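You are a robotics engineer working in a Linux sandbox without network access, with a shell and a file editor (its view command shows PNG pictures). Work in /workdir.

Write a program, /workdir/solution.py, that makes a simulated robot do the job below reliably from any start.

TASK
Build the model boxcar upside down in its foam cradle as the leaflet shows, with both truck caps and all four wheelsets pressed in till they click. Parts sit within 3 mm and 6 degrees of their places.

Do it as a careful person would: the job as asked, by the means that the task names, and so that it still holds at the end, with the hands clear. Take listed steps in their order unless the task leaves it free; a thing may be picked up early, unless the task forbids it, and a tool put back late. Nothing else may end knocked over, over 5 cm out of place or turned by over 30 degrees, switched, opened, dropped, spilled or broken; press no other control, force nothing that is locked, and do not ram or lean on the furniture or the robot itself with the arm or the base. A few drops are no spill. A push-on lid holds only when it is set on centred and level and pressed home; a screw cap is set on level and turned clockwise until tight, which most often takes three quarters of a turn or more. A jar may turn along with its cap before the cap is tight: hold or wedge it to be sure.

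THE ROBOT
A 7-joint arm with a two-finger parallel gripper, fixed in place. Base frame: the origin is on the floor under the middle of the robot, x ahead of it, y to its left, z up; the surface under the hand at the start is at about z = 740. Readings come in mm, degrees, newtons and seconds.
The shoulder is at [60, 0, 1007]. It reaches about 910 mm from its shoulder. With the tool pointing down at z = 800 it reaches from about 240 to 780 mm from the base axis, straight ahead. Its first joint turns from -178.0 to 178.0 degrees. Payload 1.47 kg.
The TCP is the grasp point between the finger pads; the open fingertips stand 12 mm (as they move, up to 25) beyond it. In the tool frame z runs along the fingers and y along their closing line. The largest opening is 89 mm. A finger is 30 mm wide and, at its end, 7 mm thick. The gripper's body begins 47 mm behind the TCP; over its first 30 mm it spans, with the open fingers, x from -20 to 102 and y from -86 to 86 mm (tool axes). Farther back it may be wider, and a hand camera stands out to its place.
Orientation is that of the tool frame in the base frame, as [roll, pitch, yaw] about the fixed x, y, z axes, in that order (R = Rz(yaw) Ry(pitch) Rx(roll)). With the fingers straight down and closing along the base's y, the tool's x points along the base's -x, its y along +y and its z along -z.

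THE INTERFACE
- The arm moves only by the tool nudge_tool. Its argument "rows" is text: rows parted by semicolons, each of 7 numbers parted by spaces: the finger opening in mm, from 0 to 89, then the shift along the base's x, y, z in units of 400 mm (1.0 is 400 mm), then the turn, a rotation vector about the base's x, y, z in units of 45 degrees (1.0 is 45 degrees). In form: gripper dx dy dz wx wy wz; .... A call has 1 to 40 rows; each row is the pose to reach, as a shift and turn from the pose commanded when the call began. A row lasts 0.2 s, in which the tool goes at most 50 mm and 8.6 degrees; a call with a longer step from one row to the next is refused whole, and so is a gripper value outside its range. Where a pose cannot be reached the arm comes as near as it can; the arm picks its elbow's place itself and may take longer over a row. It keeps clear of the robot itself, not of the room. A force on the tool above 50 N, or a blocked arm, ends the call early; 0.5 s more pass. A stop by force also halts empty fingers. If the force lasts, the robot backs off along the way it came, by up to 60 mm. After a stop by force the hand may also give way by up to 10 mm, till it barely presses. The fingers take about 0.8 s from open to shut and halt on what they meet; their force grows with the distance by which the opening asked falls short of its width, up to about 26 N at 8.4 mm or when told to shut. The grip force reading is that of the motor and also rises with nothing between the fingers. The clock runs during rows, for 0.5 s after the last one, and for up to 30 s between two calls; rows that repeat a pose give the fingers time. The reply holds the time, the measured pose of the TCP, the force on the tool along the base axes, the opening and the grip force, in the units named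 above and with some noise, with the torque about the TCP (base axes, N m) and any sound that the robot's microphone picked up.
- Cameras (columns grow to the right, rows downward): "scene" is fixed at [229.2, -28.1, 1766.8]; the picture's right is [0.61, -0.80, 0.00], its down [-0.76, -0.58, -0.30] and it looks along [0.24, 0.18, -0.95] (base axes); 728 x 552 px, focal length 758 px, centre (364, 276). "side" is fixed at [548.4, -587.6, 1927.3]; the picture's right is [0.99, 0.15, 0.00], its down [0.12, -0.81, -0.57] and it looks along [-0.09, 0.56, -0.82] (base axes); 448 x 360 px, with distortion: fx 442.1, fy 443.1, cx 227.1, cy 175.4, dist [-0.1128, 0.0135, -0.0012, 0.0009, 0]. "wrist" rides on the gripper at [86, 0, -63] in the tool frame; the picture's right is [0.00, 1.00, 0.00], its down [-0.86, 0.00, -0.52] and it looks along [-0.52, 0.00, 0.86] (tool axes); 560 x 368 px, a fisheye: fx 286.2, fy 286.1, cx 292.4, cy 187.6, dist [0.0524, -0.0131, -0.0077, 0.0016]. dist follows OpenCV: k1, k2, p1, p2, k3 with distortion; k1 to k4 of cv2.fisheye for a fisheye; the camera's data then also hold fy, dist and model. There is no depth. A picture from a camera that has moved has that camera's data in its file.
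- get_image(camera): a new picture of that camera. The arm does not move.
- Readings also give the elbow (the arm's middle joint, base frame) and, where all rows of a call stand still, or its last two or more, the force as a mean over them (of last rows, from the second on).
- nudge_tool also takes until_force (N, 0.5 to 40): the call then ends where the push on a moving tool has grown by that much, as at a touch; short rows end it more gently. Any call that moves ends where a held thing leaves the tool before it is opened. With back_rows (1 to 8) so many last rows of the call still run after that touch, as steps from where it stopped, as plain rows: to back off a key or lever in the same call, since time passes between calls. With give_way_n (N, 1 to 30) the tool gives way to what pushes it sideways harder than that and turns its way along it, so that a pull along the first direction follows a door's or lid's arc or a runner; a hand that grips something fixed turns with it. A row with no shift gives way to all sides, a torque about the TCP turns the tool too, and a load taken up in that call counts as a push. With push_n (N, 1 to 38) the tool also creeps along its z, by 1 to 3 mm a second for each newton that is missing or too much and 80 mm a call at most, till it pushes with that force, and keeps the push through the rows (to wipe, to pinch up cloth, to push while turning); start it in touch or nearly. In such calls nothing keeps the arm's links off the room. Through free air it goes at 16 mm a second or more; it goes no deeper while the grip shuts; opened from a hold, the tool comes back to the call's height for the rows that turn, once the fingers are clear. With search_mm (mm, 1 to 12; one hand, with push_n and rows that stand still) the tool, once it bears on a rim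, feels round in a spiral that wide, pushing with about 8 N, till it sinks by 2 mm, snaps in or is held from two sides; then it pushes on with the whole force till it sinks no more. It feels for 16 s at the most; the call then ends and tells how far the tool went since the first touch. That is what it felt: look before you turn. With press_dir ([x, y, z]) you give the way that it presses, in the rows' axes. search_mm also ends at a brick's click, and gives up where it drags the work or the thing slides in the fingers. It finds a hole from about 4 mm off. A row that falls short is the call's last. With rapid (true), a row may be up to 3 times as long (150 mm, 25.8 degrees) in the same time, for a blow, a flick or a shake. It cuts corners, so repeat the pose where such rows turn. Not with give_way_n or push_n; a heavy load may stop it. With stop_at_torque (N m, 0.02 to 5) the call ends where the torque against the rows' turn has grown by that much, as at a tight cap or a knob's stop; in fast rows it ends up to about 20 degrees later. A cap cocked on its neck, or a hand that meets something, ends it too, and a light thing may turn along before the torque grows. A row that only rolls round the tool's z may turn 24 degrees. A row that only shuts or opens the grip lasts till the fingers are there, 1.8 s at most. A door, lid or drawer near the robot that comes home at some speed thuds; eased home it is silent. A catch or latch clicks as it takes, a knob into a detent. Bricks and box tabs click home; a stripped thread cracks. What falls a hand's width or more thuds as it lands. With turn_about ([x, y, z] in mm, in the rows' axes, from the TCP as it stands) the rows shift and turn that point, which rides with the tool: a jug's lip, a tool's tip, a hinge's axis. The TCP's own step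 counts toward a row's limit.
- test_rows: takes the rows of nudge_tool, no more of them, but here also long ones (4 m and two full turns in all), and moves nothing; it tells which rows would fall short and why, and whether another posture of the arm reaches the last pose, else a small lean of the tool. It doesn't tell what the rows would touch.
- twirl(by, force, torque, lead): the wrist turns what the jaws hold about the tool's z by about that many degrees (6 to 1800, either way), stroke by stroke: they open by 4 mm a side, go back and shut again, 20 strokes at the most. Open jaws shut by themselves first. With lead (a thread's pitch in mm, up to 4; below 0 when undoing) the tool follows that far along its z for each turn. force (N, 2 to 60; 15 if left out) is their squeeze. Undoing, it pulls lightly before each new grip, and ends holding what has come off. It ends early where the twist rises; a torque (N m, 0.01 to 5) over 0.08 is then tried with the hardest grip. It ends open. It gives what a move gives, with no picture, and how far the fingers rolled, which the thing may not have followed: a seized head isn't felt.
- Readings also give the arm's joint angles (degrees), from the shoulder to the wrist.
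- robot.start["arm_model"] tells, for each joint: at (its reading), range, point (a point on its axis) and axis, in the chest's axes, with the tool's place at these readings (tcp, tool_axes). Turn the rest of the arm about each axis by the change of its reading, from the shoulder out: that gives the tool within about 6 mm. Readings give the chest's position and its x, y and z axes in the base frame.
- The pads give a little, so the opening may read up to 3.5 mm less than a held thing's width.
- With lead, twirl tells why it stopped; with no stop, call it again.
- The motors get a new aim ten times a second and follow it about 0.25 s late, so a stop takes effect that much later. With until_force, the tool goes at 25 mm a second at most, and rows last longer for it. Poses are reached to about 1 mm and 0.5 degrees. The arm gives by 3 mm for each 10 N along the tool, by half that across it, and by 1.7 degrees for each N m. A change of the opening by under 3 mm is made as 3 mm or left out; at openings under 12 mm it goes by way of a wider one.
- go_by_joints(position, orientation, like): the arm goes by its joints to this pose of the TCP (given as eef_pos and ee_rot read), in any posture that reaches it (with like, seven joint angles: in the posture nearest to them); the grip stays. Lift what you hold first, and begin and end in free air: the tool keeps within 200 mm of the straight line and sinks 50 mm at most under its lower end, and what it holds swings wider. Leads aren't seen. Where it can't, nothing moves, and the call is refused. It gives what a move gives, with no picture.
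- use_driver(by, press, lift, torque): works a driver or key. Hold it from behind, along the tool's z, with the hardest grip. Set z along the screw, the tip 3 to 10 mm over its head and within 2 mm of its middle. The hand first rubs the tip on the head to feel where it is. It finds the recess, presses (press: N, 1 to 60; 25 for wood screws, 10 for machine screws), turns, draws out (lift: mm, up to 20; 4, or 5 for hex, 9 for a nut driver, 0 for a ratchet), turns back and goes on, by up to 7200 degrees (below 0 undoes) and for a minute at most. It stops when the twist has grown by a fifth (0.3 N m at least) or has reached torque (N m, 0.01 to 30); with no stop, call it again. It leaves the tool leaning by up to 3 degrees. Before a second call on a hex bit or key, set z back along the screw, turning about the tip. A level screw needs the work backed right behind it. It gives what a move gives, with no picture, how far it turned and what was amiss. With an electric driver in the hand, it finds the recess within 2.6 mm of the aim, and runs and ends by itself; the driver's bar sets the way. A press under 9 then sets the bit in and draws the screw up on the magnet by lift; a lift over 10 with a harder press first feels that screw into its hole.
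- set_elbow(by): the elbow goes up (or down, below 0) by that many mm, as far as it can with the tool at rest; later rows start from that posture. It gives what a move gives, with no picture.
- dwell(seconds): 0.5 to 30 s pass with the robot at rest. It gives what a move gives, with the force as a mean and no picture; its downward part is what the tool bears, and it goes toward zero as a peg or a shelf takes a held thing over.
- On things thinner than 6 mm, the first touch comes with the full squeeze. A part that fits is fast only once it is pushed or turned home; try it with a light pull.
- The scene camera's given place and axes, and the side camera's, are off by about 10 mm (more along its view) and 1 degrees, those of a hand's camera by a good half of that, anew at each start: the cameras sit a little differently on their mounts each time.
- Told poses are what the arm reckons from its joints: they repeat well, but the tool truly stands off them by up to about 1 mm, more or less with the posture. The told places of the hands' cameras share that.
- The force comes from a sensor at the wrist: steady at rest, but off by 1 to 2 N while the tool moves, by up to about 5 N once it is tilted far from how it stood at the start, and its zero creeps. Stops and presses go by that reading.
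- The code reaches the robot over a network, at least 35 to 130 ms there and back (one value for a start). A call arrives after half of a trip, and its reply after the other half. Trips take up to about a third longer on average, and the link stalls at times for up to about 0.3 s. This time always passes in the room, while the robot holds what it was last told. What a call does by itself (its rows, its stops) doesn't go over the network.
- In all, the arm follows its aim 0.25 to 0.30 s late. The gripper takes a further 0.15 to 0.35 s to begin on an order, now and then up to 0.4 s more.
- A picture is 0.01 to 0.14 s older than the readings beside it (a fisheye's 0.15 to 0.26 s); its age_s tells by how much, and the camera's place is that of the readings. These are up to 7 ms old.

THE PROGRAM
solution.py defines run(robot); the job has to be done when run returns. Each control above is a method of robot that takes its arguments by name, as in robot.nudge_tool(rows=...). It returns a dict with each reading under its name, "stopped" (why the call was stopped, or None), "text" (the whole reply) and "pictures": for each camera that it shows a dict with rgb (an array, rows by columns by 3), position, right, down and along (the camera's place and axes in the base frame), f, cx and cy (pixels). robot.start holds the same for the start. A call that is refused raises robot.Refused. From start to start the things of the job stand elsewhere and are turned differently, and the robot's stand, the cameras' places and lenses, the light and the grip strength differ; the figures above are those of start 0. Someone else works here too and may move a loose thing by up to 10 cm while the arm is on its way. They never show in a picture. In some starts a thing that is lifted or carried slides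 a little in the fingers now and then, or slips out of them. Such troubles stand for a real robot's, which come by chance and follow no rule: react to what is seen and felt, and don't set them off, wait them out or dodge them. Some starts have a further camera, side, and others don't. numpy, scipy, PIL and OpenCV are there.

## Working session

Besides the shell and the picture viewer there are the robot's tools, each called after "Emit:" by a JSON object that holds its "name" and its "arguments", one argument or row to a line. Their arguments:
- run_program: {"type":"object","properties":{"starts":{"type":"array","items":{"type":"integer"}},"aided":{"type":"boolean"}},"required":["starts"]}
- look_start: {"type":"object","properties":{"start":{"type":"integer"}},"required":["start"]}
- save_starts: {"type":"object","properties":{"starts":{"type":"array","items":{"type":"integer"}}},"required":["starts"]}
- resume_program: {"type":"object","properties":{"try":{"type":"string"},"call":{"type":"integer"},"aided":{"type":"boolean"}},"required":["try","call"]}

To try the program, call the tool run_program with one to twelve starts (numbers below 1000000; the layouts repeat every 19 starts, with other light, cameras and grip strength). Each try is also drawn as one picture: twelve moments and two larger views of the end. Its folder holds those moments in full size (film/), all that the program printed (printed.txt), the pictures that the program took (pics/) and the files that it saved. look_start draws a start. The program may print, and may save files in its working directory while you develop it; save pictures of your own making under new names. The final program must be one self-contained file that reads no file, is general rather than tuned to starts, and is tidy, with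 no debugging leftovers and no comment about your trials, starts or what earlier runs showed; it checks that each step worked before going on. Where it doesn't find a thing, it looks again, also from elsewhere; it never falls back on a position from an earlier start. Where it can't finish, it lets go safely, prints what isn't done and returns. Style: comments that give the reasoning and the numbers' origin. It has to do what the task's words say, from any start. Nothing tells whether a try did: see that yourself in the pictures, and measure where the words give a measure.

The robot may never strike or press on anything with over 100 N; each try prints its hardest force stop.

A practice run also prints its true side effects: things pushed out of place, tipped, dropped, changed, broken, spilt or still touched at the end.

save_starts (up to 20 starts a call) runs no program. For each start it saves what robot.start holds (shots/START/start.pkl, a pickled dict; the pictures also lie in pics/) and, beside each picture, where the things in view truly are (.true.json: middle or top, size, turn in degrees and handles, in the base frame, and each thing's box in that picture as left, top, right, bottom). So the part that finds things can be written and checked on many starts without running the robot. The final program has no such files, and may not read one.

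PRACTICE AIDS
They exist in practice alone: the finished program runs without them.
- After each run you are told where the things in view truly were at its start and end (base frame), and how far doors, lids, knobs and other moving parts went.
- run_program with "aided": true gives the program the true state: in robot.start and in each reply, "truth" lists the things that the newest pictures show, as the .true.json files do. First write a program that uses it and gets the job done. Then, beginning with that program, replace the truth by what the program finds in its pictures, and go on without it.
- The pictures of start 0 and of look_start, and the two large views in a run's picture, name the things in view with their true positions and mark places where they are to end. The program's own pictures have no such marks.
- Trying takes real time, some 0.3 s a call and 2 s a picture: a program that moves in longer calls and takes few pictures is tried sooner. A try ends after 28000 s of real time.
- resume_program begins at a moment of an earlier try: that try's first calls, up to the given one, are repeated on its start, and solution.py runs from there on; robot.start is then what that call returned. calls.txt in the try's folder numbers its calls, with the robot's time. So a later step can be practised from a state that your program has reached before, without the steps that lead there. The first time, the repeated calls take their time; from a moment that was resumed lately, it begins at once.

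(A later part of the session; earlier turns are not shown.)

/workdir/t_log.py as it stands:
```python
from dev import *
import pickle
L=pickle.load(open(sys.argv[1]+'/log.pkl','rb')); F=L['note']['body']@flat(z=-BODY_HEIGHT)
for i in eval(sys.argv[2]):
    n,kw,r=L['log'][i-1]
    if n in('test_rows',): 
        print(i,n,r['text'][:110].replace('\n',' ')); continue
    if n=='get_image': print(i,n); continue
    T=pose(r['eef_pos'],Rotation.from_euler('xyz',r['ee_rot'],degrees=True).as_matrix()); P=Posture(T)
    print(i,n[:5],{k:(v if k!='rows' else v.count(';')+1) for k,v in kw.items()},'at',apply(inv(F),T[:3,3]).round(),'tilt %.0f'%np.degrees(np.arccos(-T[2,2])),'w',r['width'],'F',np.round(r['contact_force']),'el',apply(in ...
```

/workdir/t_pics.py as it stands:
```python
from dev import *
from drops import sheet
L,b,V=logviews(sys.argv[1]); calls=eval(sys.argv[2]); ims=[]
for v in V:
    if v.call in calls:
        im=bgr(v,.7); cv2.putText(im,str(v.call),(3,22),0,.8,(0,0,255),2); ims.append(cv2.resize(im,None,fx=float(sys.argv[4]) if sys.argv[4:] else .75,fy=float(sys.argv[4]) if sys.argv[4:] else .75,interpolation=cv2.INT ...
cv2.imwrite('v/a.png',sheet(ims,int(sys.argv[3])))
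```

```bash
cd /workdir && awk '$1>=205' runs/036_start313/dev.txt | cut -c1-170 | tail -22; python t_log.py runs/036_start313 "range(262,294)" | cut -c1-150
```

```text
226 approach truck frame w48 turn 0 tilt 0 slide 0 skew 0 moved [-0.3  -0.06 -0.36 -0.   -0.    0.11] agree 0.87 True
229 down False -0.28
230 shut 48.0 48
235 measure slack [ 0.66  0.29  0.07 -0.03] body 0.88 truck [] hand [-0.27  0.28  0.28 -0.15 -0.5   0.13] 0.83
235 off [-0.12 -0.75 27.17 -0.02 -0.51  0.27]
238 measure slack [0.8  0.21 0.11 0.05] body 0.84 truck [] hand [-0.38  0.27  0.27 -0.11 -0.3   0.12] 0.88
238 off [-0.24  0.14 14.63 -0.01  0.16 -0.32]
239 sunk truck frame at the right end 0.32
245 check truck frame at the right end slack [ 0.97  0.26 -0.04 -0.01] body 0.91 truck [] [ 0.31  0.29  0.3   0.15 -0.29 -0.23] 0.88
250 approach truck cap w14 turn 195 tilt 0 slide 0 skew 0 moved [ 0.39  0.13 -0.    0.   -0.   -1.88] agree 0.85 True
253 down False -0.64
254 shut 13.9 14
260 measure slack [ 0.92 -0.27 -0.01 -0.05] body 0.85 truck [(0.3, 0.87)] hand [-0.62  0.26 -0.27 -0.01  0.03  0.  ] 0.83
260 off [-0.19  0.5  21.55 -0.07  0.09  0.11]
263 measure slack [ 0.91 -0.33  0.13 -0.03] body 0.92 truck [(0.2, 0.8)] hand [-0.61  0.61 -0.07 -0.07  0.07  0.  ] 0.88
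263 off [-0.31  0.33  9.69 -0.04  0.1   0.08]
264 sunk truck cap at the left end 1.39
270 check truck cap at the left end slack [ 1.   -0.27 -0.02 -0.04] body 0.84 truck [(0.3, 0.77)] [ 0.13  0.32  1.11 -0.07  0.27  0.  ] 0.96
276 press truck cap at the left end 1.9 9.5 ['snap'] 0.5
282 approach truck cap w14 turn 15 tilt -12 slide 0 skew 0 moved [-0.23 -0.46  0.   -0.    0.   -3.1 ] agree 0.9 True
285 down False -0.09
286 shut 13.9 14
262 nudge {'rows': 2} at [-80.   0. 114.] tilt 0 w 13.9 F [-0.  0.  0.] el [ -63. -378.  539.] J [40, 14, 7, 120, -2, 47, -87]  
263 get_image
264 nudge {'rows': 11, 'until_force': 2.0} at [-80.   0. 107.] tilt 0 w 13.9 F [-1.  1. -0.] el [ -63. -373.  538.] J [40, 14, 7, 120, -2, 46, -87]  
265 nudge {'rows': 3} at [-80.   0. 107.] tilt 0 w 21.6 F [-1.  1. -0.] el [ -63. -373.  538.] J [40, 14, 7, 120, -2, 46, -87]  
266 nudge {'rows': 6} at [-79.   0. 132.] tilt 0 w 21.6 F [ 0.  1. -0.] el [ -64. -386.  543.] J [39, 12, 7, 119, -2, 50, -87]  
267 test_rows every row is in reach
268 nudge {'rows': 3} at [-79.  -0. 140.] tilt 0 w 21.6 F [ 1.  1. -0.] el [ -63. -390.  544.] J [39, 11, 7, 118, -2, 51, -87]  
269 nudge {'rows': 3} at [-79.  -0. 141.] tilt 0 w 70.3 F [ 0.  0. -0.] el [ -63. -390.  544.] J [39, 11, 8, 118, -2, 51, -87]  
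270 get_image
271 test_rows every row is in reach
272 nudge {'rows': 3} at [-79.  -0. 141.] tilt 0 w 0.0 F [ 0.  0. -0.] el [ -63. -390.  544.] J [39, 11, 8, 118, -2, 51, -87]  
273 nudge {'rows': 3} at [-80.   0. 125.] tilt 0 w 0.0 F [0. 0. 0.] el [ -63. -382.  542.] J [39, 13, 8, 119, -2, 49, -87]  
274 nudge {'rows': 18, 'until_force': 2.0} at [-80.   1. 113.] tilt 0 w 0.0 F [-0.  0.  1.] el [ -63. -376.  539.] J [39, 14, 8, 120, -2, 47, -87] sto
275 nudge {'rows': 4, 'push_n': np.float64(8.0)} at [-80.   1. 113.] tilt 0 w 0.0 F [-1. -1.  8.] el [ -63. -376.  539.] J [39, 14, 8, 120, -2, 46, -8
276 nudge {'rows': 4, 'push_n': np.float64(9.5)} at [-80.   1. 112.] tilt 0 w 0.0 F [-1. -2.  9.] el [ -62. -376.  539.] J [39, 14, 8, 120, -3, 46, -8
277 nudge {'rows': 10} at [-80.  -0. 138.] tilt 0 w 0.0 F [ 0.  1. -0.] el [ -64. -388.  544.] J [39, 11, 8, 118, -2, 50, -87]  
278 test_rows every row is in reach
279 nudge {'rows': 36} at [-347.  -23.   73.] tilt 12 w 0.0 F [-0.  0. -0.] el [-130. -333.  508.] J [63, 26, 10, 110, 11, 43, 91]  
280 nudge {'rows': 5} at [-374.    7.   73.] tilt 12 w 0.0 F [-0.  0. -0.] el [-143. -311.  486.] J [64, 33, 10, 100, 9, 46, 93]  
281 nudge {'rows': 3} at [-374.    7.   73.] tilt 12 w 88.8 F [-0.  1. -0.] el [-143. -311.  486.] J [64, 32, 10, 100, 9, 46, 93]  
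282 get_image
283 nudge {'rows': 3} at [-374.    7.   72.] tilt 12 w 25.7 F [ 0.  1. -0.] el [-143. -310.  486.] J [64, 33, 10, 100, 9, 46, 93]  
284 nudge {'rows': 3} at [-378.    6.   54.] tilt 12 w 25.7 F [-0.  0.  0.] el [-148. -304.  479.] J [65, 35, 10, 100, 9, 44, 93]  
285 nudge {'rows': 18, 'until_force': 2.0} at [-383.    4.   28.] tilt 12 w 25.7 F [ 0.  1. -0.] el [-153. -294.  468.] J [66, 38, 10, 100, 9, 41, 93]
286 nudge {'rows': 3} at [-383.    4.   28.] tilt 12 w 13.9 F [ 0.  1. -0.] el [-153. -294.  468.] J [66, 38, 10, 100, 9, 41, 93]  
287 nudge {'rows': 5} at [-383.    4.   59.] tilt 12 w 13.9 F [-0.  0. -1.] el [-149. -306.  480.] J [65, 34, 10, 100, 9, 45, 94]  
288 nudge {'rows': 15, 'until_force': 2.0} at [-383.    5.   28.] tilt 12 w 13.9 F [0. 0. 0.] el [-153. -294.  467.] J [66, 38, 10, 100, 9, 41, 93] st
289 nudge {'rows': 3} at [-383.    5.   28.] tilt 12 w 25.9 F [ 0.  0. -0.] el [-153. -294.  467.] J [66, 38, 10, 100, 9, 41, 93]  
290 test_rows every row is in reach
291 nudge {'rows': 32} at [-55. -21. 252.] tilt 20 w 25.9 F [0. 1. 0.] el [ -72. -460.  562.] J [52, -3, -1, 119, -22, 62, 89]  
292 nudge {'rows': 3} at [-55. -21. 252.] tilt 20 w 88.8 F [0. 1. 0.] el [ -72. -460.  562.] J [52, -3, -1, 119, -22, 62, 89]  
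293 get_image
```

```bash
cd /workdir && awk '$1>=150' runs/036_start315/dev.txt | grep -v search | cut -c1-190 | head -70
```

```text
151 measure slack [-0.29  0.68 -0.01 -0.07] body 0.92 truck [] hand [-1.54 -0.29  2.41  0.04  1.1  -0.32] 0.89
151 off [ 0.1  -0.29 18.56  0.14 -0.22 -0.09]
152 sunk coupler at the right end 1.06
158 check coupler at the right end slack [-0.19  0.61 -0.01 -0.07] body 0.92 truck [] [ 0.13 -0.07  0.87 -0.06  0.56 -0.06] 0.91
162 approach truck frame w48 turn 0 tilt 0 slide 0 skew 0 moved [ 0.19  1.57  0.4   0.   -0.    0.  ] agree 0.84 True
165 down False 0.65
166 shut 48.0 48
171 measure slack [ 0.54  0.12 -0.3  -0.07] body 0.89 truck [] hand [ 1.15  0.53 -0.52  0.04 -1.22 -0.28] 0.81
171 off [-0.62  0.54 26.85 -0.09 -0.95  0.04]
174 measure slack [ 0.79  0.18 -0.28 -0.12] body 0.90 truck [] hand [ 1.31  0.54 -0.28  0.26 -1.13 -0.25] 0.84
174 off [ 0.26 -0.08 15.68 -0.21 -0.04  0.1 ]
175 sunk truck frame at the left end 0.38
181 check truck frame at the left end slack [ 0.46  0.07 -0.23 -0.07] body 0.94 truck [] [ 0.08 -0.21  0.3   0.13 -0.1  -0.44] 0.84
186 approach truck frame w4 turn 180 tilt -24 slide -5 skew -15 moved [ 3.04 -1.47  0.04 -0.    0.   -0.45] agree 0.9 True
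189 down False -0.01
190 shut 0.0 4
206 examine truck frame [228.  13.   8.] -> [228.  13.   9.] flat 0 [0.53, 0.53] 0.82
209 approach truck frame w4 turn 180 tilt 0 slide 0 skew 0 moved [ 0.81 -0.76 -0.66 -0.    0.    0.23] agree 0.89 True
212 down False -0.39
213 shut 4.1 4
217 set down [  70.33 -128.86   31.75] lean 0 -> 0 True 0.3 4.1
224 approach truck frame w48 turn 180 tilt 0 slide 0 skew 0 moved [-0.77  0.36  0.28 -0.    0.   -0.3 ] agree 0.87 True
227 down False 0.26
228 shut 48.0 48
234 measure slack [ 1.12 -0.11  0.08 -0.05] body 0.86 truck [] hand [-0.07 -0.42 -1.29 -0.03  0.93  0.2 ] 0.86
234 off [-0.37 -0.7  25.94  0.1  -0.93  0.11]
237 measure slack [ 1.21 -0.04  0.09 -0.07] body 0.86 truck [] hand [ 0.01 -0.44 -1.4  -0.05  0.77  0.22] 0.83
237 off [-0.15  0.45 14.83 -0.19  0.27  0.17]
238 sunk truck frame at the right end 0.43
244 check truck frame at the right end slack [ 1.34  0.01  0.1  -0.03] body 0.86 truck [] [-0.29  0.23  0.18 -0.22 -0.67  0.31] 0.82
248 approach truck cap w14 turn 210 tilt 0 slide 0 skew 0 moved [-0.27  0.56  0.    0.   -0.    1.05] agree 0.71 True
251 down False 0.36
252 shut 14.0 14
257 measure slack [ 0.51 -0.2  -0.14 -0.08] body 0.85 truck [(-0.5, 0.78)] hand [-0.88  0.14 -0.19 -0.02  0.03  0.  ] 0.73
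257 off [ 0.29  0.46 21.67 -0.13  0.13  0.29]
260 measure slack [ 0.69 -0.09 -0.07 -0.02] body 0.93 truck [(-0.7, 0.79)] hand [-0.97  0.35 -0.13 -0.01  0.06  0.  ] 0.84
260 off [ 0.17  0.07 10.02  0.22 -0.02 -0.29]
261 sunk truck cap at the left end 0.82
267 check truck cap at the left end slack [ 0.71 -0.02 -0.26 -0.09] body 0.91 truck [(-0.4, 0.86)] [-0.06  0.36  1.42  0.06  0.18 -0.  ] 0.93
274 press truck cap at the left end 1.8 11.0 ['snap'] 0.5
279 approach truck cap w14 turn 30 tilt 0 slide 0 skew 0 moved [-0.65  0.42  0.    0.    0.   -5.81] agree 0.83 True
282 down False -0.84
283 shut 14.0 14
288 measure slack [ 0.09  0.27  0.25 -0.13] body 0.67 truck [(0.3, 0.57)] hand [-0.18  0.68  0.06 -0.11  0.03 -0.  ] 0.81
288 off [ 1.6  -0.7  21.93  0.14  0.21  0.24]
291 measure slack [ 0.73 -0.2   0.18 -0.  ] body 0.76 truck [(0.3, 0.58)] hand [-0.09  0.6   0.28 -0.11  0.03  0.  ] 0.82
291 off [-1.02  0.37 10.51  0.17 -0.16 -0.13]
294 measure slack [ 1.47  0.12  0.13 -0.03] body 0.88 truck [(1.4, 0.72)] hand [-0.1   0.71  0.29 -0.07  0.04  0.  ] 0.81
294 off [-0.89  0.18  9.1   0.14 -0.12 -0.14]
297 measure slack [ 0.76  0.06  0.17 -0.04] body 0.82 truck [(1.4, 0.58)] hand [-0.05  0.62  0.31 -0.08  0.04 -0.  ] 0.8
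297 off [ 0.46 -0.01 10.67  0.14 -0.15 -0.11]
298 sunk truck cap at the right end 3.87
301 measure slack [ 1.22  0.11  0.18 -0.09] body 0.84 truck [(2.2, 0.63)] hand [-0.13  0.69  0.28 -0.08  0.03 -0.  ] 0.83
301 off [ 0.01 -0.07 12.64  0.16 -0.13 -0.06]
304 measure slack [ 0.75 -0.01  0.13 -0.01] body 0.82 truck [(2.2, 0.6)] hand [-0.12  0.62  0.3  -0.05  0.02 -0.  ] 0.8
304 off [ 0.56  0.23 10.58 -0.37 -0.04 -0.13]
307 measure slack [-0.24 -0.04  0.21 -0.04] body 0.62 truck [(2.2, 0.51)] hand [-0.12  0.74  0.26 -0.09  0.04 -0.  ] 0.79
307 off [ 0.68  0.54 10.4   0.29  0.36 -0.11]
310 measure slack [ 0.28  0.1   0.18 -0.06] body 0.65 truck [(2.2, 0.56)] hand [-0.07  0.59  0.27 -0.04  0.07  0.  ] 0.85
310 off [-0.76  0.25  9.94 -0.34  0.03 -0.09]
312 sunk truck cap at the right end 3.55
319 check truck cap at the right end slack [1.   0.84 0.14 0.01] body 0.91 truck [(2.2, 0.41)] [ 0.04 -0.25 -0.42  0.17 -0.04  0.  ] 0.3
323 press truck cap at the right end -3.7 None [] -3.7
327 give up truck cap at the right end
337 examine truck cap [80.  0. 81.] -> [84. 76. 32.] askew 76 [0.09, -0.22] 0.42
371 examine truck cap [-79.  -1.  89.] -> [-81.  21.  80.] askew 100 [0.0, -0.35] 0.63
412 examine truck cap [192.  74.   6.] -> [149.  78.   6.] askew 75 [0.13, -0.13] 0.38
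420 examine truck cap [149.  78.   6.] -> [133.  71.  24.] askew 67 [0.39, -0.34] 0.48
```

```bash
cd /workdir && awk '$1>=296 && $1<=330' runs/036_start315/dev.txt | grep -E "search|sunk"; python t_log.py runs/036_start315 "range(284,328)" | sed 's/ el \[[^]]*\]//' | cut -c1-220; python t_pics.py runs/036_start315 "[260,288,294,310,319,330]" 3 0.75
```

```text
298 sunk truck cap at the right end 3.87
312 sunk truck cap at the right end 3.55
313 search -1.95
284 nudge {'rows': 5} at [-330.  -32.   58.] tilt 0 w 14.0 F [0. 0. 0.] J [45, 25, 13, 115, -8, 41, 73]  
285 test_rows every row is in reach
286 nudge {'rows': 33} at [ 80.  -0. 126.] tilt 0 w 14.0 F [0. 0. 0.] J [19, 35, -3, 85, 2, 60, 60]  
287 nudge {'rows': 2} at [ 80.  -1. 126.] tilt 0 w 14.0 F [ 0. -0.  0.] J [19, 35, -3, 85, 2, 60, 60]  
288 get_image
289 nudge {'rows': 4} at [ 81.   0. 114.] tilt 0 w 14.0 F [0. 0. 0.] J [19, 36, -3, 85, 2, 58, 60]  
290 nudge {'rows': 2} at [ 81.   0. 114.] tilt 0 w 14.0 F [0. 0. 0.] J [19, 36, -3, 85, 2, 58, 60]  
291 get_image
292 nudge {'rows': 4} at [ 80.   0. 113.] tilt 0 w 14.0 F [-0.  0.  0.] J [19, 36, -3, 86, 2, 58, 60]  
293 nudge {'rows': 2} at [ 81.   0. 113.] tilt 0 w 14.0 F [-0. -0.  0.] J [19, 36, -3, 86, 2, 58, 60]  
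294 get_image
295 nudge {'rows': 4} at [ 80.   0. 114.] tilt 0 w 14.0 F [ 0. -0.  0.] J [19, 36, -3, 86, 2, 58, 61]  
296 nudge {'rows': 2} at [ 80.   0. 114.] tilt 0 w 14.0 F [ 0. -0.  0.] J [19, 36, -3, 86, 2, 58, 61]  
297 get_image
298 nudge {'rows': 13, 'until_force': 2.0} at [ 80.   0. 109.] tilt 0 w 14.0 F [0. 0. 1.] J [19, 36, -3, 86, 2, 58, 61] stopped in row 10: the force on the tool changed by as much as was asked; the commanded po 
299 nudge {'rows': 3} at [ 80.   0. 116.] tilt 0 w 14.0 F [ 0. -0.  0.] J [19, 36, -3, 86, 2, 59, 61]  
300 nudge {'rows': 2} at [ 80.  -0. 117.] tilt 0 w 14.0 F [ 0. -0.  0.] J [19, 36, -3, 86, 2, 59, 61]  
301 get_image
302 nudge {'rows': 4} at [ 80.   0. 114.] tilt 0 w 14.0 F [-0. -0.  0.] J [19, 36, -3, 86, 2, 58, 60]  
303 nudge {'rows': 2} at [ 80.   0. 114.] tilt 0 w 14.0 F [ 0. -0.  0.] J [19, 36, -3, 86, 2, 58, 60]  
304 get_image
305 nudge {'rows': 4} at [ 81.   1. 114.] tilt 0 w 14.0 F [-0. -0.  0.] J [19, 36, -3, 85, 2, 59, 60]  
306 nudge {'rows': 2} at [ 81.   1. 114.] tilt 0 w 14.0 F [-0. -0.  0.] J [19, 36, -3, 85, 2, 59, 60]  
307 get_image
308 nudge {'rows': 4} at [ 81.   0. 114.] tilt 0 w 14.0 F [ 0. -0.  0.] J [19, 36, -3, 86, 2, 58, 60]  
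309 nudge {'rows': 2} at [ 82.   0. 114.] tilt 0 w 14.0 F [ 0. -0.  0.] J [19, 36, -3, 86, 2, 58, 60]  
310 get_image
311 nudge {'rows': 4} at [ 81.  -0. 114.] tilt 0 w 14.0 F [ 0. -0.  0.] J [19, 36, -3, 86, 2, 58, 60]  
312 nudge {'rows': 11, 'until_force': 2.0} at [ 81.   0. 109.] tilt 0 w 14.0 F [ 0. -0.  1.] J [19, 36, -3, 86, 2, 57, 60] stopped in row 11: the force on the tool changed by as much as was asked; the commanded po 
313 nudge {'rows': 4, 'push_n': 8, 'search_mm': 2.5} at [ 77.   0. 103.] tilt 1 w 14.0 F [0. 0. 8.] J [20, 37, -4, 86, 2, 58, 62]  
314 nudge {'rows': 3} at [ 77.  -0. 104.] tilt 1 w 22.0 F [-1. -2.  1.] J [20, 37, -4, 86, 1, 58, 62]  
315 nudge {'rows': 6} at [ 76.  -1. 123.] tilt 1 w 22.0 F [ 0. -0.  0.] J [20, 35, -4, 86, 1, 60, 62]  
316 test_rows every row is in reach
317 nudge {'rows': 3} at [ 81.  -0. 140.] tilt 0 w 22.0 F [0. 0. 0.] J [19, 34, -3, 84, 2, 62, 60]  
318 nudge {'rows': 3} at [ 81.  -0. 140.] tilt 0 w 69.6 F [ 0. -0.  0.] J [19, 34, -3, 84, 2, 62, 60]  thud
319 get_image
320 test_rows every row is in reach
321 nudge {'rows': 3} at [ 81.  -0. 140.] tilt 0 w 0.0 F [ 0. -0.  0.] J [19, 34, -3, 84, 2, 62, 60]  
322 nudge {'rows': 3} at [ 80.  -1. 125.] tilt 0 w 0.0 F [-0. -0.  0.] J [19, 35, -3, 85, 2, 60, 60]  
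323 nudge {'rows': 18, 'until_force': 2.0} at [ 81.  -0. 107.] tilt 0 w 0.0 F [ 0. -0.  1.] J [19, 36, -3, 86, 2, 58, 60] stopped in row 18: the force on the tool changed by as much as was asked; the commanded po 
324 nudge {'rows': 10} at [ 81.  -1. 139.] tilt 0 w 0.0 F [-0. -0.  0.] J [19, 34, -3, 84, 2, 62, 60]  
325 test_rows every row is in reach
326 nudge {'rows': 3} at [ 80.   0. 125.] tilt 0 w 0.0 F [-0. -0.  0.] J [19, 35, -3, 85, 2, 60, 60]  
327 nudge {'rows': 18, 'until_force': 2.0} at [ 81.   1. 107.] tilt 0 w 0.0 F [ 0. -0.  1.] J [19, 37, -3, 86, 2, 58, 60]  
```

View /workdir/v/a.png

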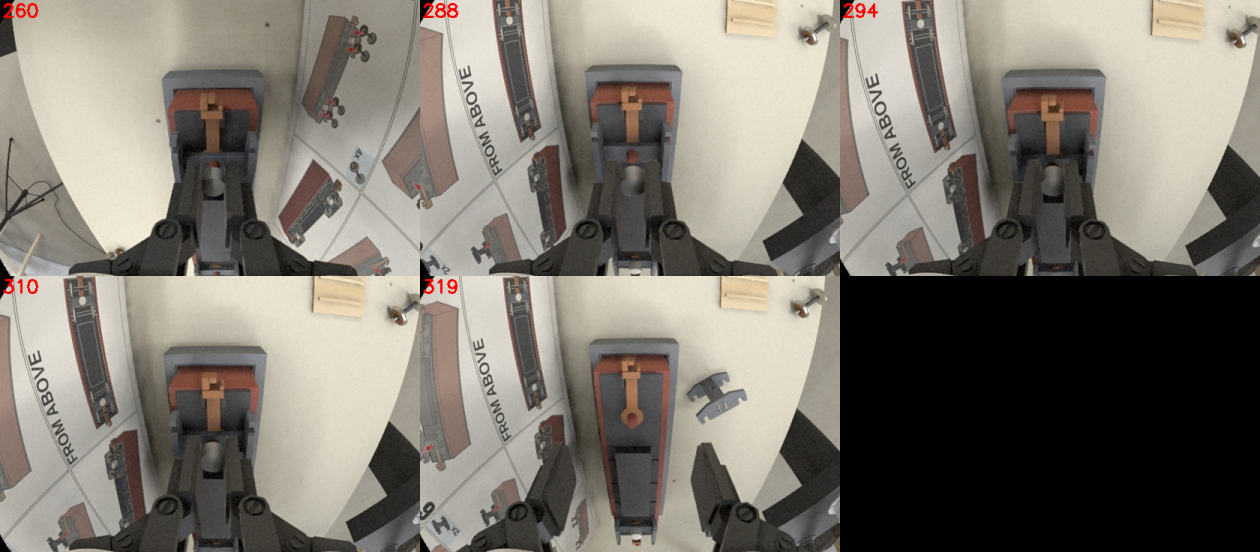

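```bash
cd /workdir && cat t_miss.py; sed -n 50,217p src/d_fit.py; grep -n "def logviews" -A22 *.py | head -40
```

```text
from dev import *
for run in sorted(sum((glob.glob('runs/%s*'%p) for p in sys.argv[1:]),[])):
    L=pickle.load(open(run+'/log.pkl','rb')); 
    if 'body' not in L['note']: continue
    F=L['note']['body']; lines=open(run+'/dev.txt').read().splitlines(); seq=[]; last=None
    for l in lines:
        w=l.split()
        if w[1]=='measure': hand=np.array(re.search(r'hand \[(.*)\]',l).group(1).split(),float); slack=np.array(re.search(r'slack \[(.*?)\]',l).group(1).split(),float)
        if w[1]=='off': off=np.array(re.search(r'\[(.*)\]',l).group(1).split(),float); c0=int(w[0])
        if w[1] in('sunk','search') and not 'search' in w[1:2] or (w[1]=='search' and len(w)==3):
            c=int(w[0]); R=[L['log'][k-1][2] for k in (c0-1,c)]
            T0,T1=[pose(r['eef_pos'],Rotation.from_euler('xyz',r['ee_rot'],degrees=True).as_matrix()) for r in R]
            drift=untwist(inv(T0)@T1); s=float(w[-1])
            seq.append((s,'%s %s %s off %s drift %s left %s hand %s'%(c,' '.join(w[2:4])[:10] if w[1]=='sunk' else 'search',s,off[[0,1,5]].round(1),drift[:2].round(1),(off[:2]-drift[:2]).round(1),hand[[0,1,2,4,5]].round(1))))
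    for k,(s,t) in enumerate(seq):
        if s>4 or k and seq[k-1][0]>4: print(run[14:],t)

    def pixels(self, points):
        """Pixels for points in the base frame."""
        return self.project(apply(inv(self.camera()), points))

    def framed(self, uv, margin=3):
        height, width = self.rgb.shape[:2]
        inside = (uv >= margin).all(-1) & (uv <= np.array([width, height]) - 1 - margin).all(-1)
        # The fisheye's corners are black from about 1.05 focal lengths out.
        return inside & (norm((uv - self.centre) / self.focal) < 1.0)


def sample(image, uv):
    """Bilinear samples of a picture at an array of pixels."""
    x = np.clip(uv[..., 0], 0, image.shape[1] - 1.001)
    y = np.clip(uv[..., 1], 0, image.shape[0] - 1.001)
    i, j = y.astype(int), x.astype(int)
    a, b = (y - i)[..., None], (x - j)[..., None]
    return ((image[i, j] * (1 - b) + image[i, j + 1] * b) * (1 - a)
            + (image[i + 1, j] * (1 - b) + image[i + 1, j + 1] * b) * a)


def sharpness(tensor, normals, grain):
    """How much of the change in the picture runs along these normals, 0 to 1; little if it is faint."""
    (xx, xy, yy), (x, y) = np.moveaxis(tensor, -1, 0), np.moveaxis(normals, -1, 0)
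    return (xx * x * x + 2 * xy * x * y + yy * y * y) / (xx + yy + grain)


class Sighting:
    """One shape in one view. Its guess is in the tool's frame if it is held, else in the base frame.

    The screens are other sightings in that view which may stand in front of it.
    """

    def __init__(self, view, shape, guess, held=False, screens=()):
        self.view, self.shape, self.guess, self.held, self.screens = view, shape, guess, held, list(screens)

    def in_camera(self):
        camera = self.view.mount.T if self.held else self.view.camera()
        return inv(camera) @ self.guess.T

    def outline(self):
        """Finds the edge points in sight, their pixels, and the outward normals in the picture."""
        view, T = self.view, self.in_camera()
        rows, outer, self.index = self.shape.seen_edges(inv(T)[:3, 3])
        points = apply(T, rows[:, 0])
        uv = view.project(points)
        seen = view.framed(uv) & (points[:, 2] > 10)
        screens = [(s.shape, s.in_camera()) for s in self.screens]
        if view.opening is not None:
            screens.append((finger_screen(round(view.opening)), inv(view.mount.T)))
        for shape, S in screens:
            seen[seen] = ~shape.hides(apply(inv(S), points[seen]), inv(S)[:3, 3])
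        rows, points, self.uv = rows[seen], points[seen], uv[seen]
        self.points, self.outer, self.index = rows[:, 0], outer[seen], self.index[seen]
        along = view.project(points + 0.1 * rows[:, 1] @ T[:3, :3].T) - self.uv
        outward = view.project(points + 0.1 * (rows[:, 2] + rows[:, 3]) @ T[:3, :3].T) - self.uv
        self.normals = unit(along[:, ::-1] * [1, -1])
        self.normals *= np.where((self.normals * outward).sum(1) < 0, -1, 1)[:, None]
        # Points that crowd on one pixel (far or foreshortened edges) share a single vote.
        self.share = np.minimum(1.0, norm(along) * 10 * self.shape.spacing / 2)
        return self

    def contrast(self, steps):
        """The change of colour per pixel across each edge point, at these distances from it."""
        uv = self.uv[:, None] + self.normals[:, None] * steps[:, None]
        across = self.normals[:, None] * 0.5
        along = across[..., ::-1] * [2, -2]
        change = sum(sample(self.view.tones, uv + k * along + across)
                     - sample(self.view.tones, uv + k * along - across) for k in (-1, 0, 1))
        return norm(change) / 3

    def match(self, reach):
        """Pairs each edge point with the likeliest edge in the picture within so many pixels."""
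        self.outline()
        steps = np.arange(-np.ceil(reach) - 1, np.ceil(reach) + 1.1, 0.5)
        c = self.contrast(steps)
        peaks = (c[:, 1:-1] >= c[:, :-2]) & (c[:, 1:-1] > c[:, 2:])
        k = 1 + np.argmax(peaks * np.sqrt(c[:, 1:-1]) * np.exp(-(steps[1:-1] / reach) ** 2), axis=1)
        i = np.arange(len(k))
        before, peak, after = c[i, k - 1], c[i, k], c[i, k + 1]
        self.gaps = steps[k] + 0.25 * np.clip((after - before) / (2 * peak - before - after + 1e-6), -1, 1)
        self.targets = self.uv + self.normals * self.gaps[:, None]
        # Grain and soft shadows change by up to 3 levels a pixel, true edges by 6 and more.
        self.strength = peaks.any(1) * peak**4 / (peak**4 + 5.0**4)
        self.weights = self.strength * self.share * np.where(self.outer, 1.0, 0.3)

    def equations(self, scale):
        """The residuals, their robust weights, and their slopes by each guess that they depend on."""
        view, T = self.view, self.in_camera()
        points = apply(T, self.points)
        uv = view.project(points)
        residuals = ((self.targets - uv) * self.normals).sum(1)
        slope = np.stack([((view.project(points + 0.01 * e) - uv) * self.normals).sum(1) * 100
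                          for e in np.eye(3)], axis=1)

        def by_twist(frame):
            g = slope @ frame[:3, :3]
            return np.c_[g, np.radians(np.cross(apply(inv(frame), points), g))]

        slopes = {self.guess: by_twist(T), view.mount: -by_twist(np.eye(4))}
        if not self.held:
            slopes[view.slack] = -by_twist(inv(view.mount.T))
        return residuals, self.weights / (1 + (residuals / scale) ** 2) ** 2, slopes

    def leads(self, moves):
        """Poses, of those that these moves lead to, that put the most of the shape on edges; best first."""
        if not len(self.outline().points):
            return
        start, moves = self.guess.T, np.array(moves)
        every = len(self.points) // 200 + 1
        points = np.c_[self.points, np.ones(len(self.points))][::every]
        uv = self.view.project(np.einsum("nij,mj->nmi", (self.in_camera() @ moves)[:, :3], points))
        tensor = cv2.remap(self.view.tensor, uv.astype(np.float32), None, cv2.INTER_LINEAR)
        scores = sharpness(tensor, self.normals[::every], 20) ** 2 @ self.share[::every]
        while scores.max() > 0:
            best = scores.argmax()
            yield start @ moves[best]
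            scores[norm(uv - uv[best]).max(1) < 5] = 0

    def hunt(self, moves, tries=3):
        """Fits the guess from where it is and from the best leads, and keeps the likeliest outcome."""
        guess, start, results = self.guess, self.guess.T, []
        for T in [start, *itertools.islice(self.leads(moves), tries)]:
            guess.T = guess.prior = T
            fit([self], [guess], (3, 2, 1.5))
            results.append((self.evidence() - 2 * min(norm((guess.T - start)[:3, 3]), 2), guess.T))
        guess.T = guess.prior = max(results, key=lambda result: result[0])[1]

    def swivel(self, reach):
        """Turns the guess about its z to where the shape lies best on the edges."""
        self.guess.T = self.guess.prior = next(self.leads([flat(yaw=yaw) for yaw in range(-reach, reach + 1)]), self.guess.T)

    def evidence(self):
        """A vote for each edge point that lies on an edge of its own direction, and some off for the others."""
        self.match(1.5)
        aligned = sharpness(sample(self.view.tensor, self.targets), self.normals, 4)
        return self.share @ (self.strength * aligned * np.exp(-self.gaps**2) - 0.25)

    def agreement(self):
        """The share of the outline that lies within about a pixel of an edge in the picture."""
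        self.match(1.5)
        votes = self.share * self.outer
        return (votes * self.strength * np.exp(-self.gaps**2 / 2)).sum() / max(votes.sum(), 8.0)


def fit(sightings, guesses, reaches=(5, 3, 2, 1.5, 1.5)):
    """Moves the guesses till the shapes lie on their edges: Gauss-Newton with a shrinking search."""
    at = {g: slice(6 * k, 6 * k + 6) for k, g in enumerate(guesses)}
    for reach in reaches:
        for sighting in sightings:
            sighting.match(reach)
        for _ in range(3):
            H = np.diag(np.concatenate([g.spread**-2.0 for g in guesses]))
            b = H @ np.concatenate([untwist(inv(g.T) @ g.prior) for g in guesses])
            for sighting in sightings:
                residuals, weights, slopes = sighting.equations(0.8 * reach)
                slopes = {g: J for g, J in slopes.items() if g in at}
                for g, J in slopes.items():
                    b[at[g]] += J.T @ (weights * residuals)
                    for h, K in slopes.items():
                        H[at[g], at[h]] += J.T @ (K * weights[:, None])
            step = np.linalg.solve(H, b)
            for g in guesses:
                g.T = g.T @ twist(step[at[g]])
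    return np.sqrt(np.diag(np.linalg.inv(H))).reshape(-1, 6)


dev.py:69:def logviews(path):
dev.py-70-    L=pickle.load(open(path+'/log.pkl','rb')); N=L['note']
dev.py-71-    mount=Guess(N['mount'],[.01]*6); V=[]; w=L['start']['width']
dev.py-72-    for k,(name,kw,r) in enumerate(L['log']):
dev.py-73-        w=r.get('width',w)
dev.py-74-        if name=='get_image' and kw['camera']=='wrist':
dev.py-75-            p=r['pictures']['wrist']; v=View(p,told_pose(p)@inv(N['told']),mount,w); v.truth=r.get('truth'); v.call=k+1; V.append(v)
dev.py-76-    return L,Bench(N['body']),V
dev.py-77-def bgr(v,gamma=1): return np.clip(255*(v.rgb/255)**gamma,0,255).astype('uint8')[:,:,::-1].copy()
dev.py-78-def wire(im,v,blocks,col=(0,255,0),scale=1):
dev.py-79-    for b in np.reshape(blocks,(-1,4,3)):
dev.py-80-        s=np.array(list(itertools.product((-1,1),repeat=3))); c=b[0]+s@b[1:]
dev.py-81-        for i in range(8):
dev.py-82-            for j in range(i):
dev.py-83-                if (s[i]!=s[j]).sum()==1:
dev.py-84-                    P=np.linspace(c[i],c[j],60); Pc=apply(inv(v.camera()),P); uv=v.pixels(P)[unit(Pc)[:,2]>.4]
dev.py-85-                    cv2.polylines(im,[(((uv+.5)*scale-.5)*16).astype('int32')],False,col,1,cv2.LINE_AA,4)
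dev.py-86-def recal(L,b,V):
dev.py-87-    N=L['note']; mount=Guess(N['told'],[8,8,8,.6,.6,.6]); mount.T=N['mount'].copy()
dev.py-88-    for v in V: v.mount=mount; v.slack=Guess(np.eye(4),[.4,.4,.4,.05,.05,.05])
dev.py-89-    g=Guess(b.body,[30,30,.001,.001,.001,10]); S=[Sighting(v,BODY,g) for v in V]
dev.py-90-    fit(S,[g,mount]+[v.slack for v in V],(3,3,2,1.5,1.5)); b.set_body(g.T); return [round(s.agreement(),2) for s in S]
dev.py-91-def measured(path,call):
```

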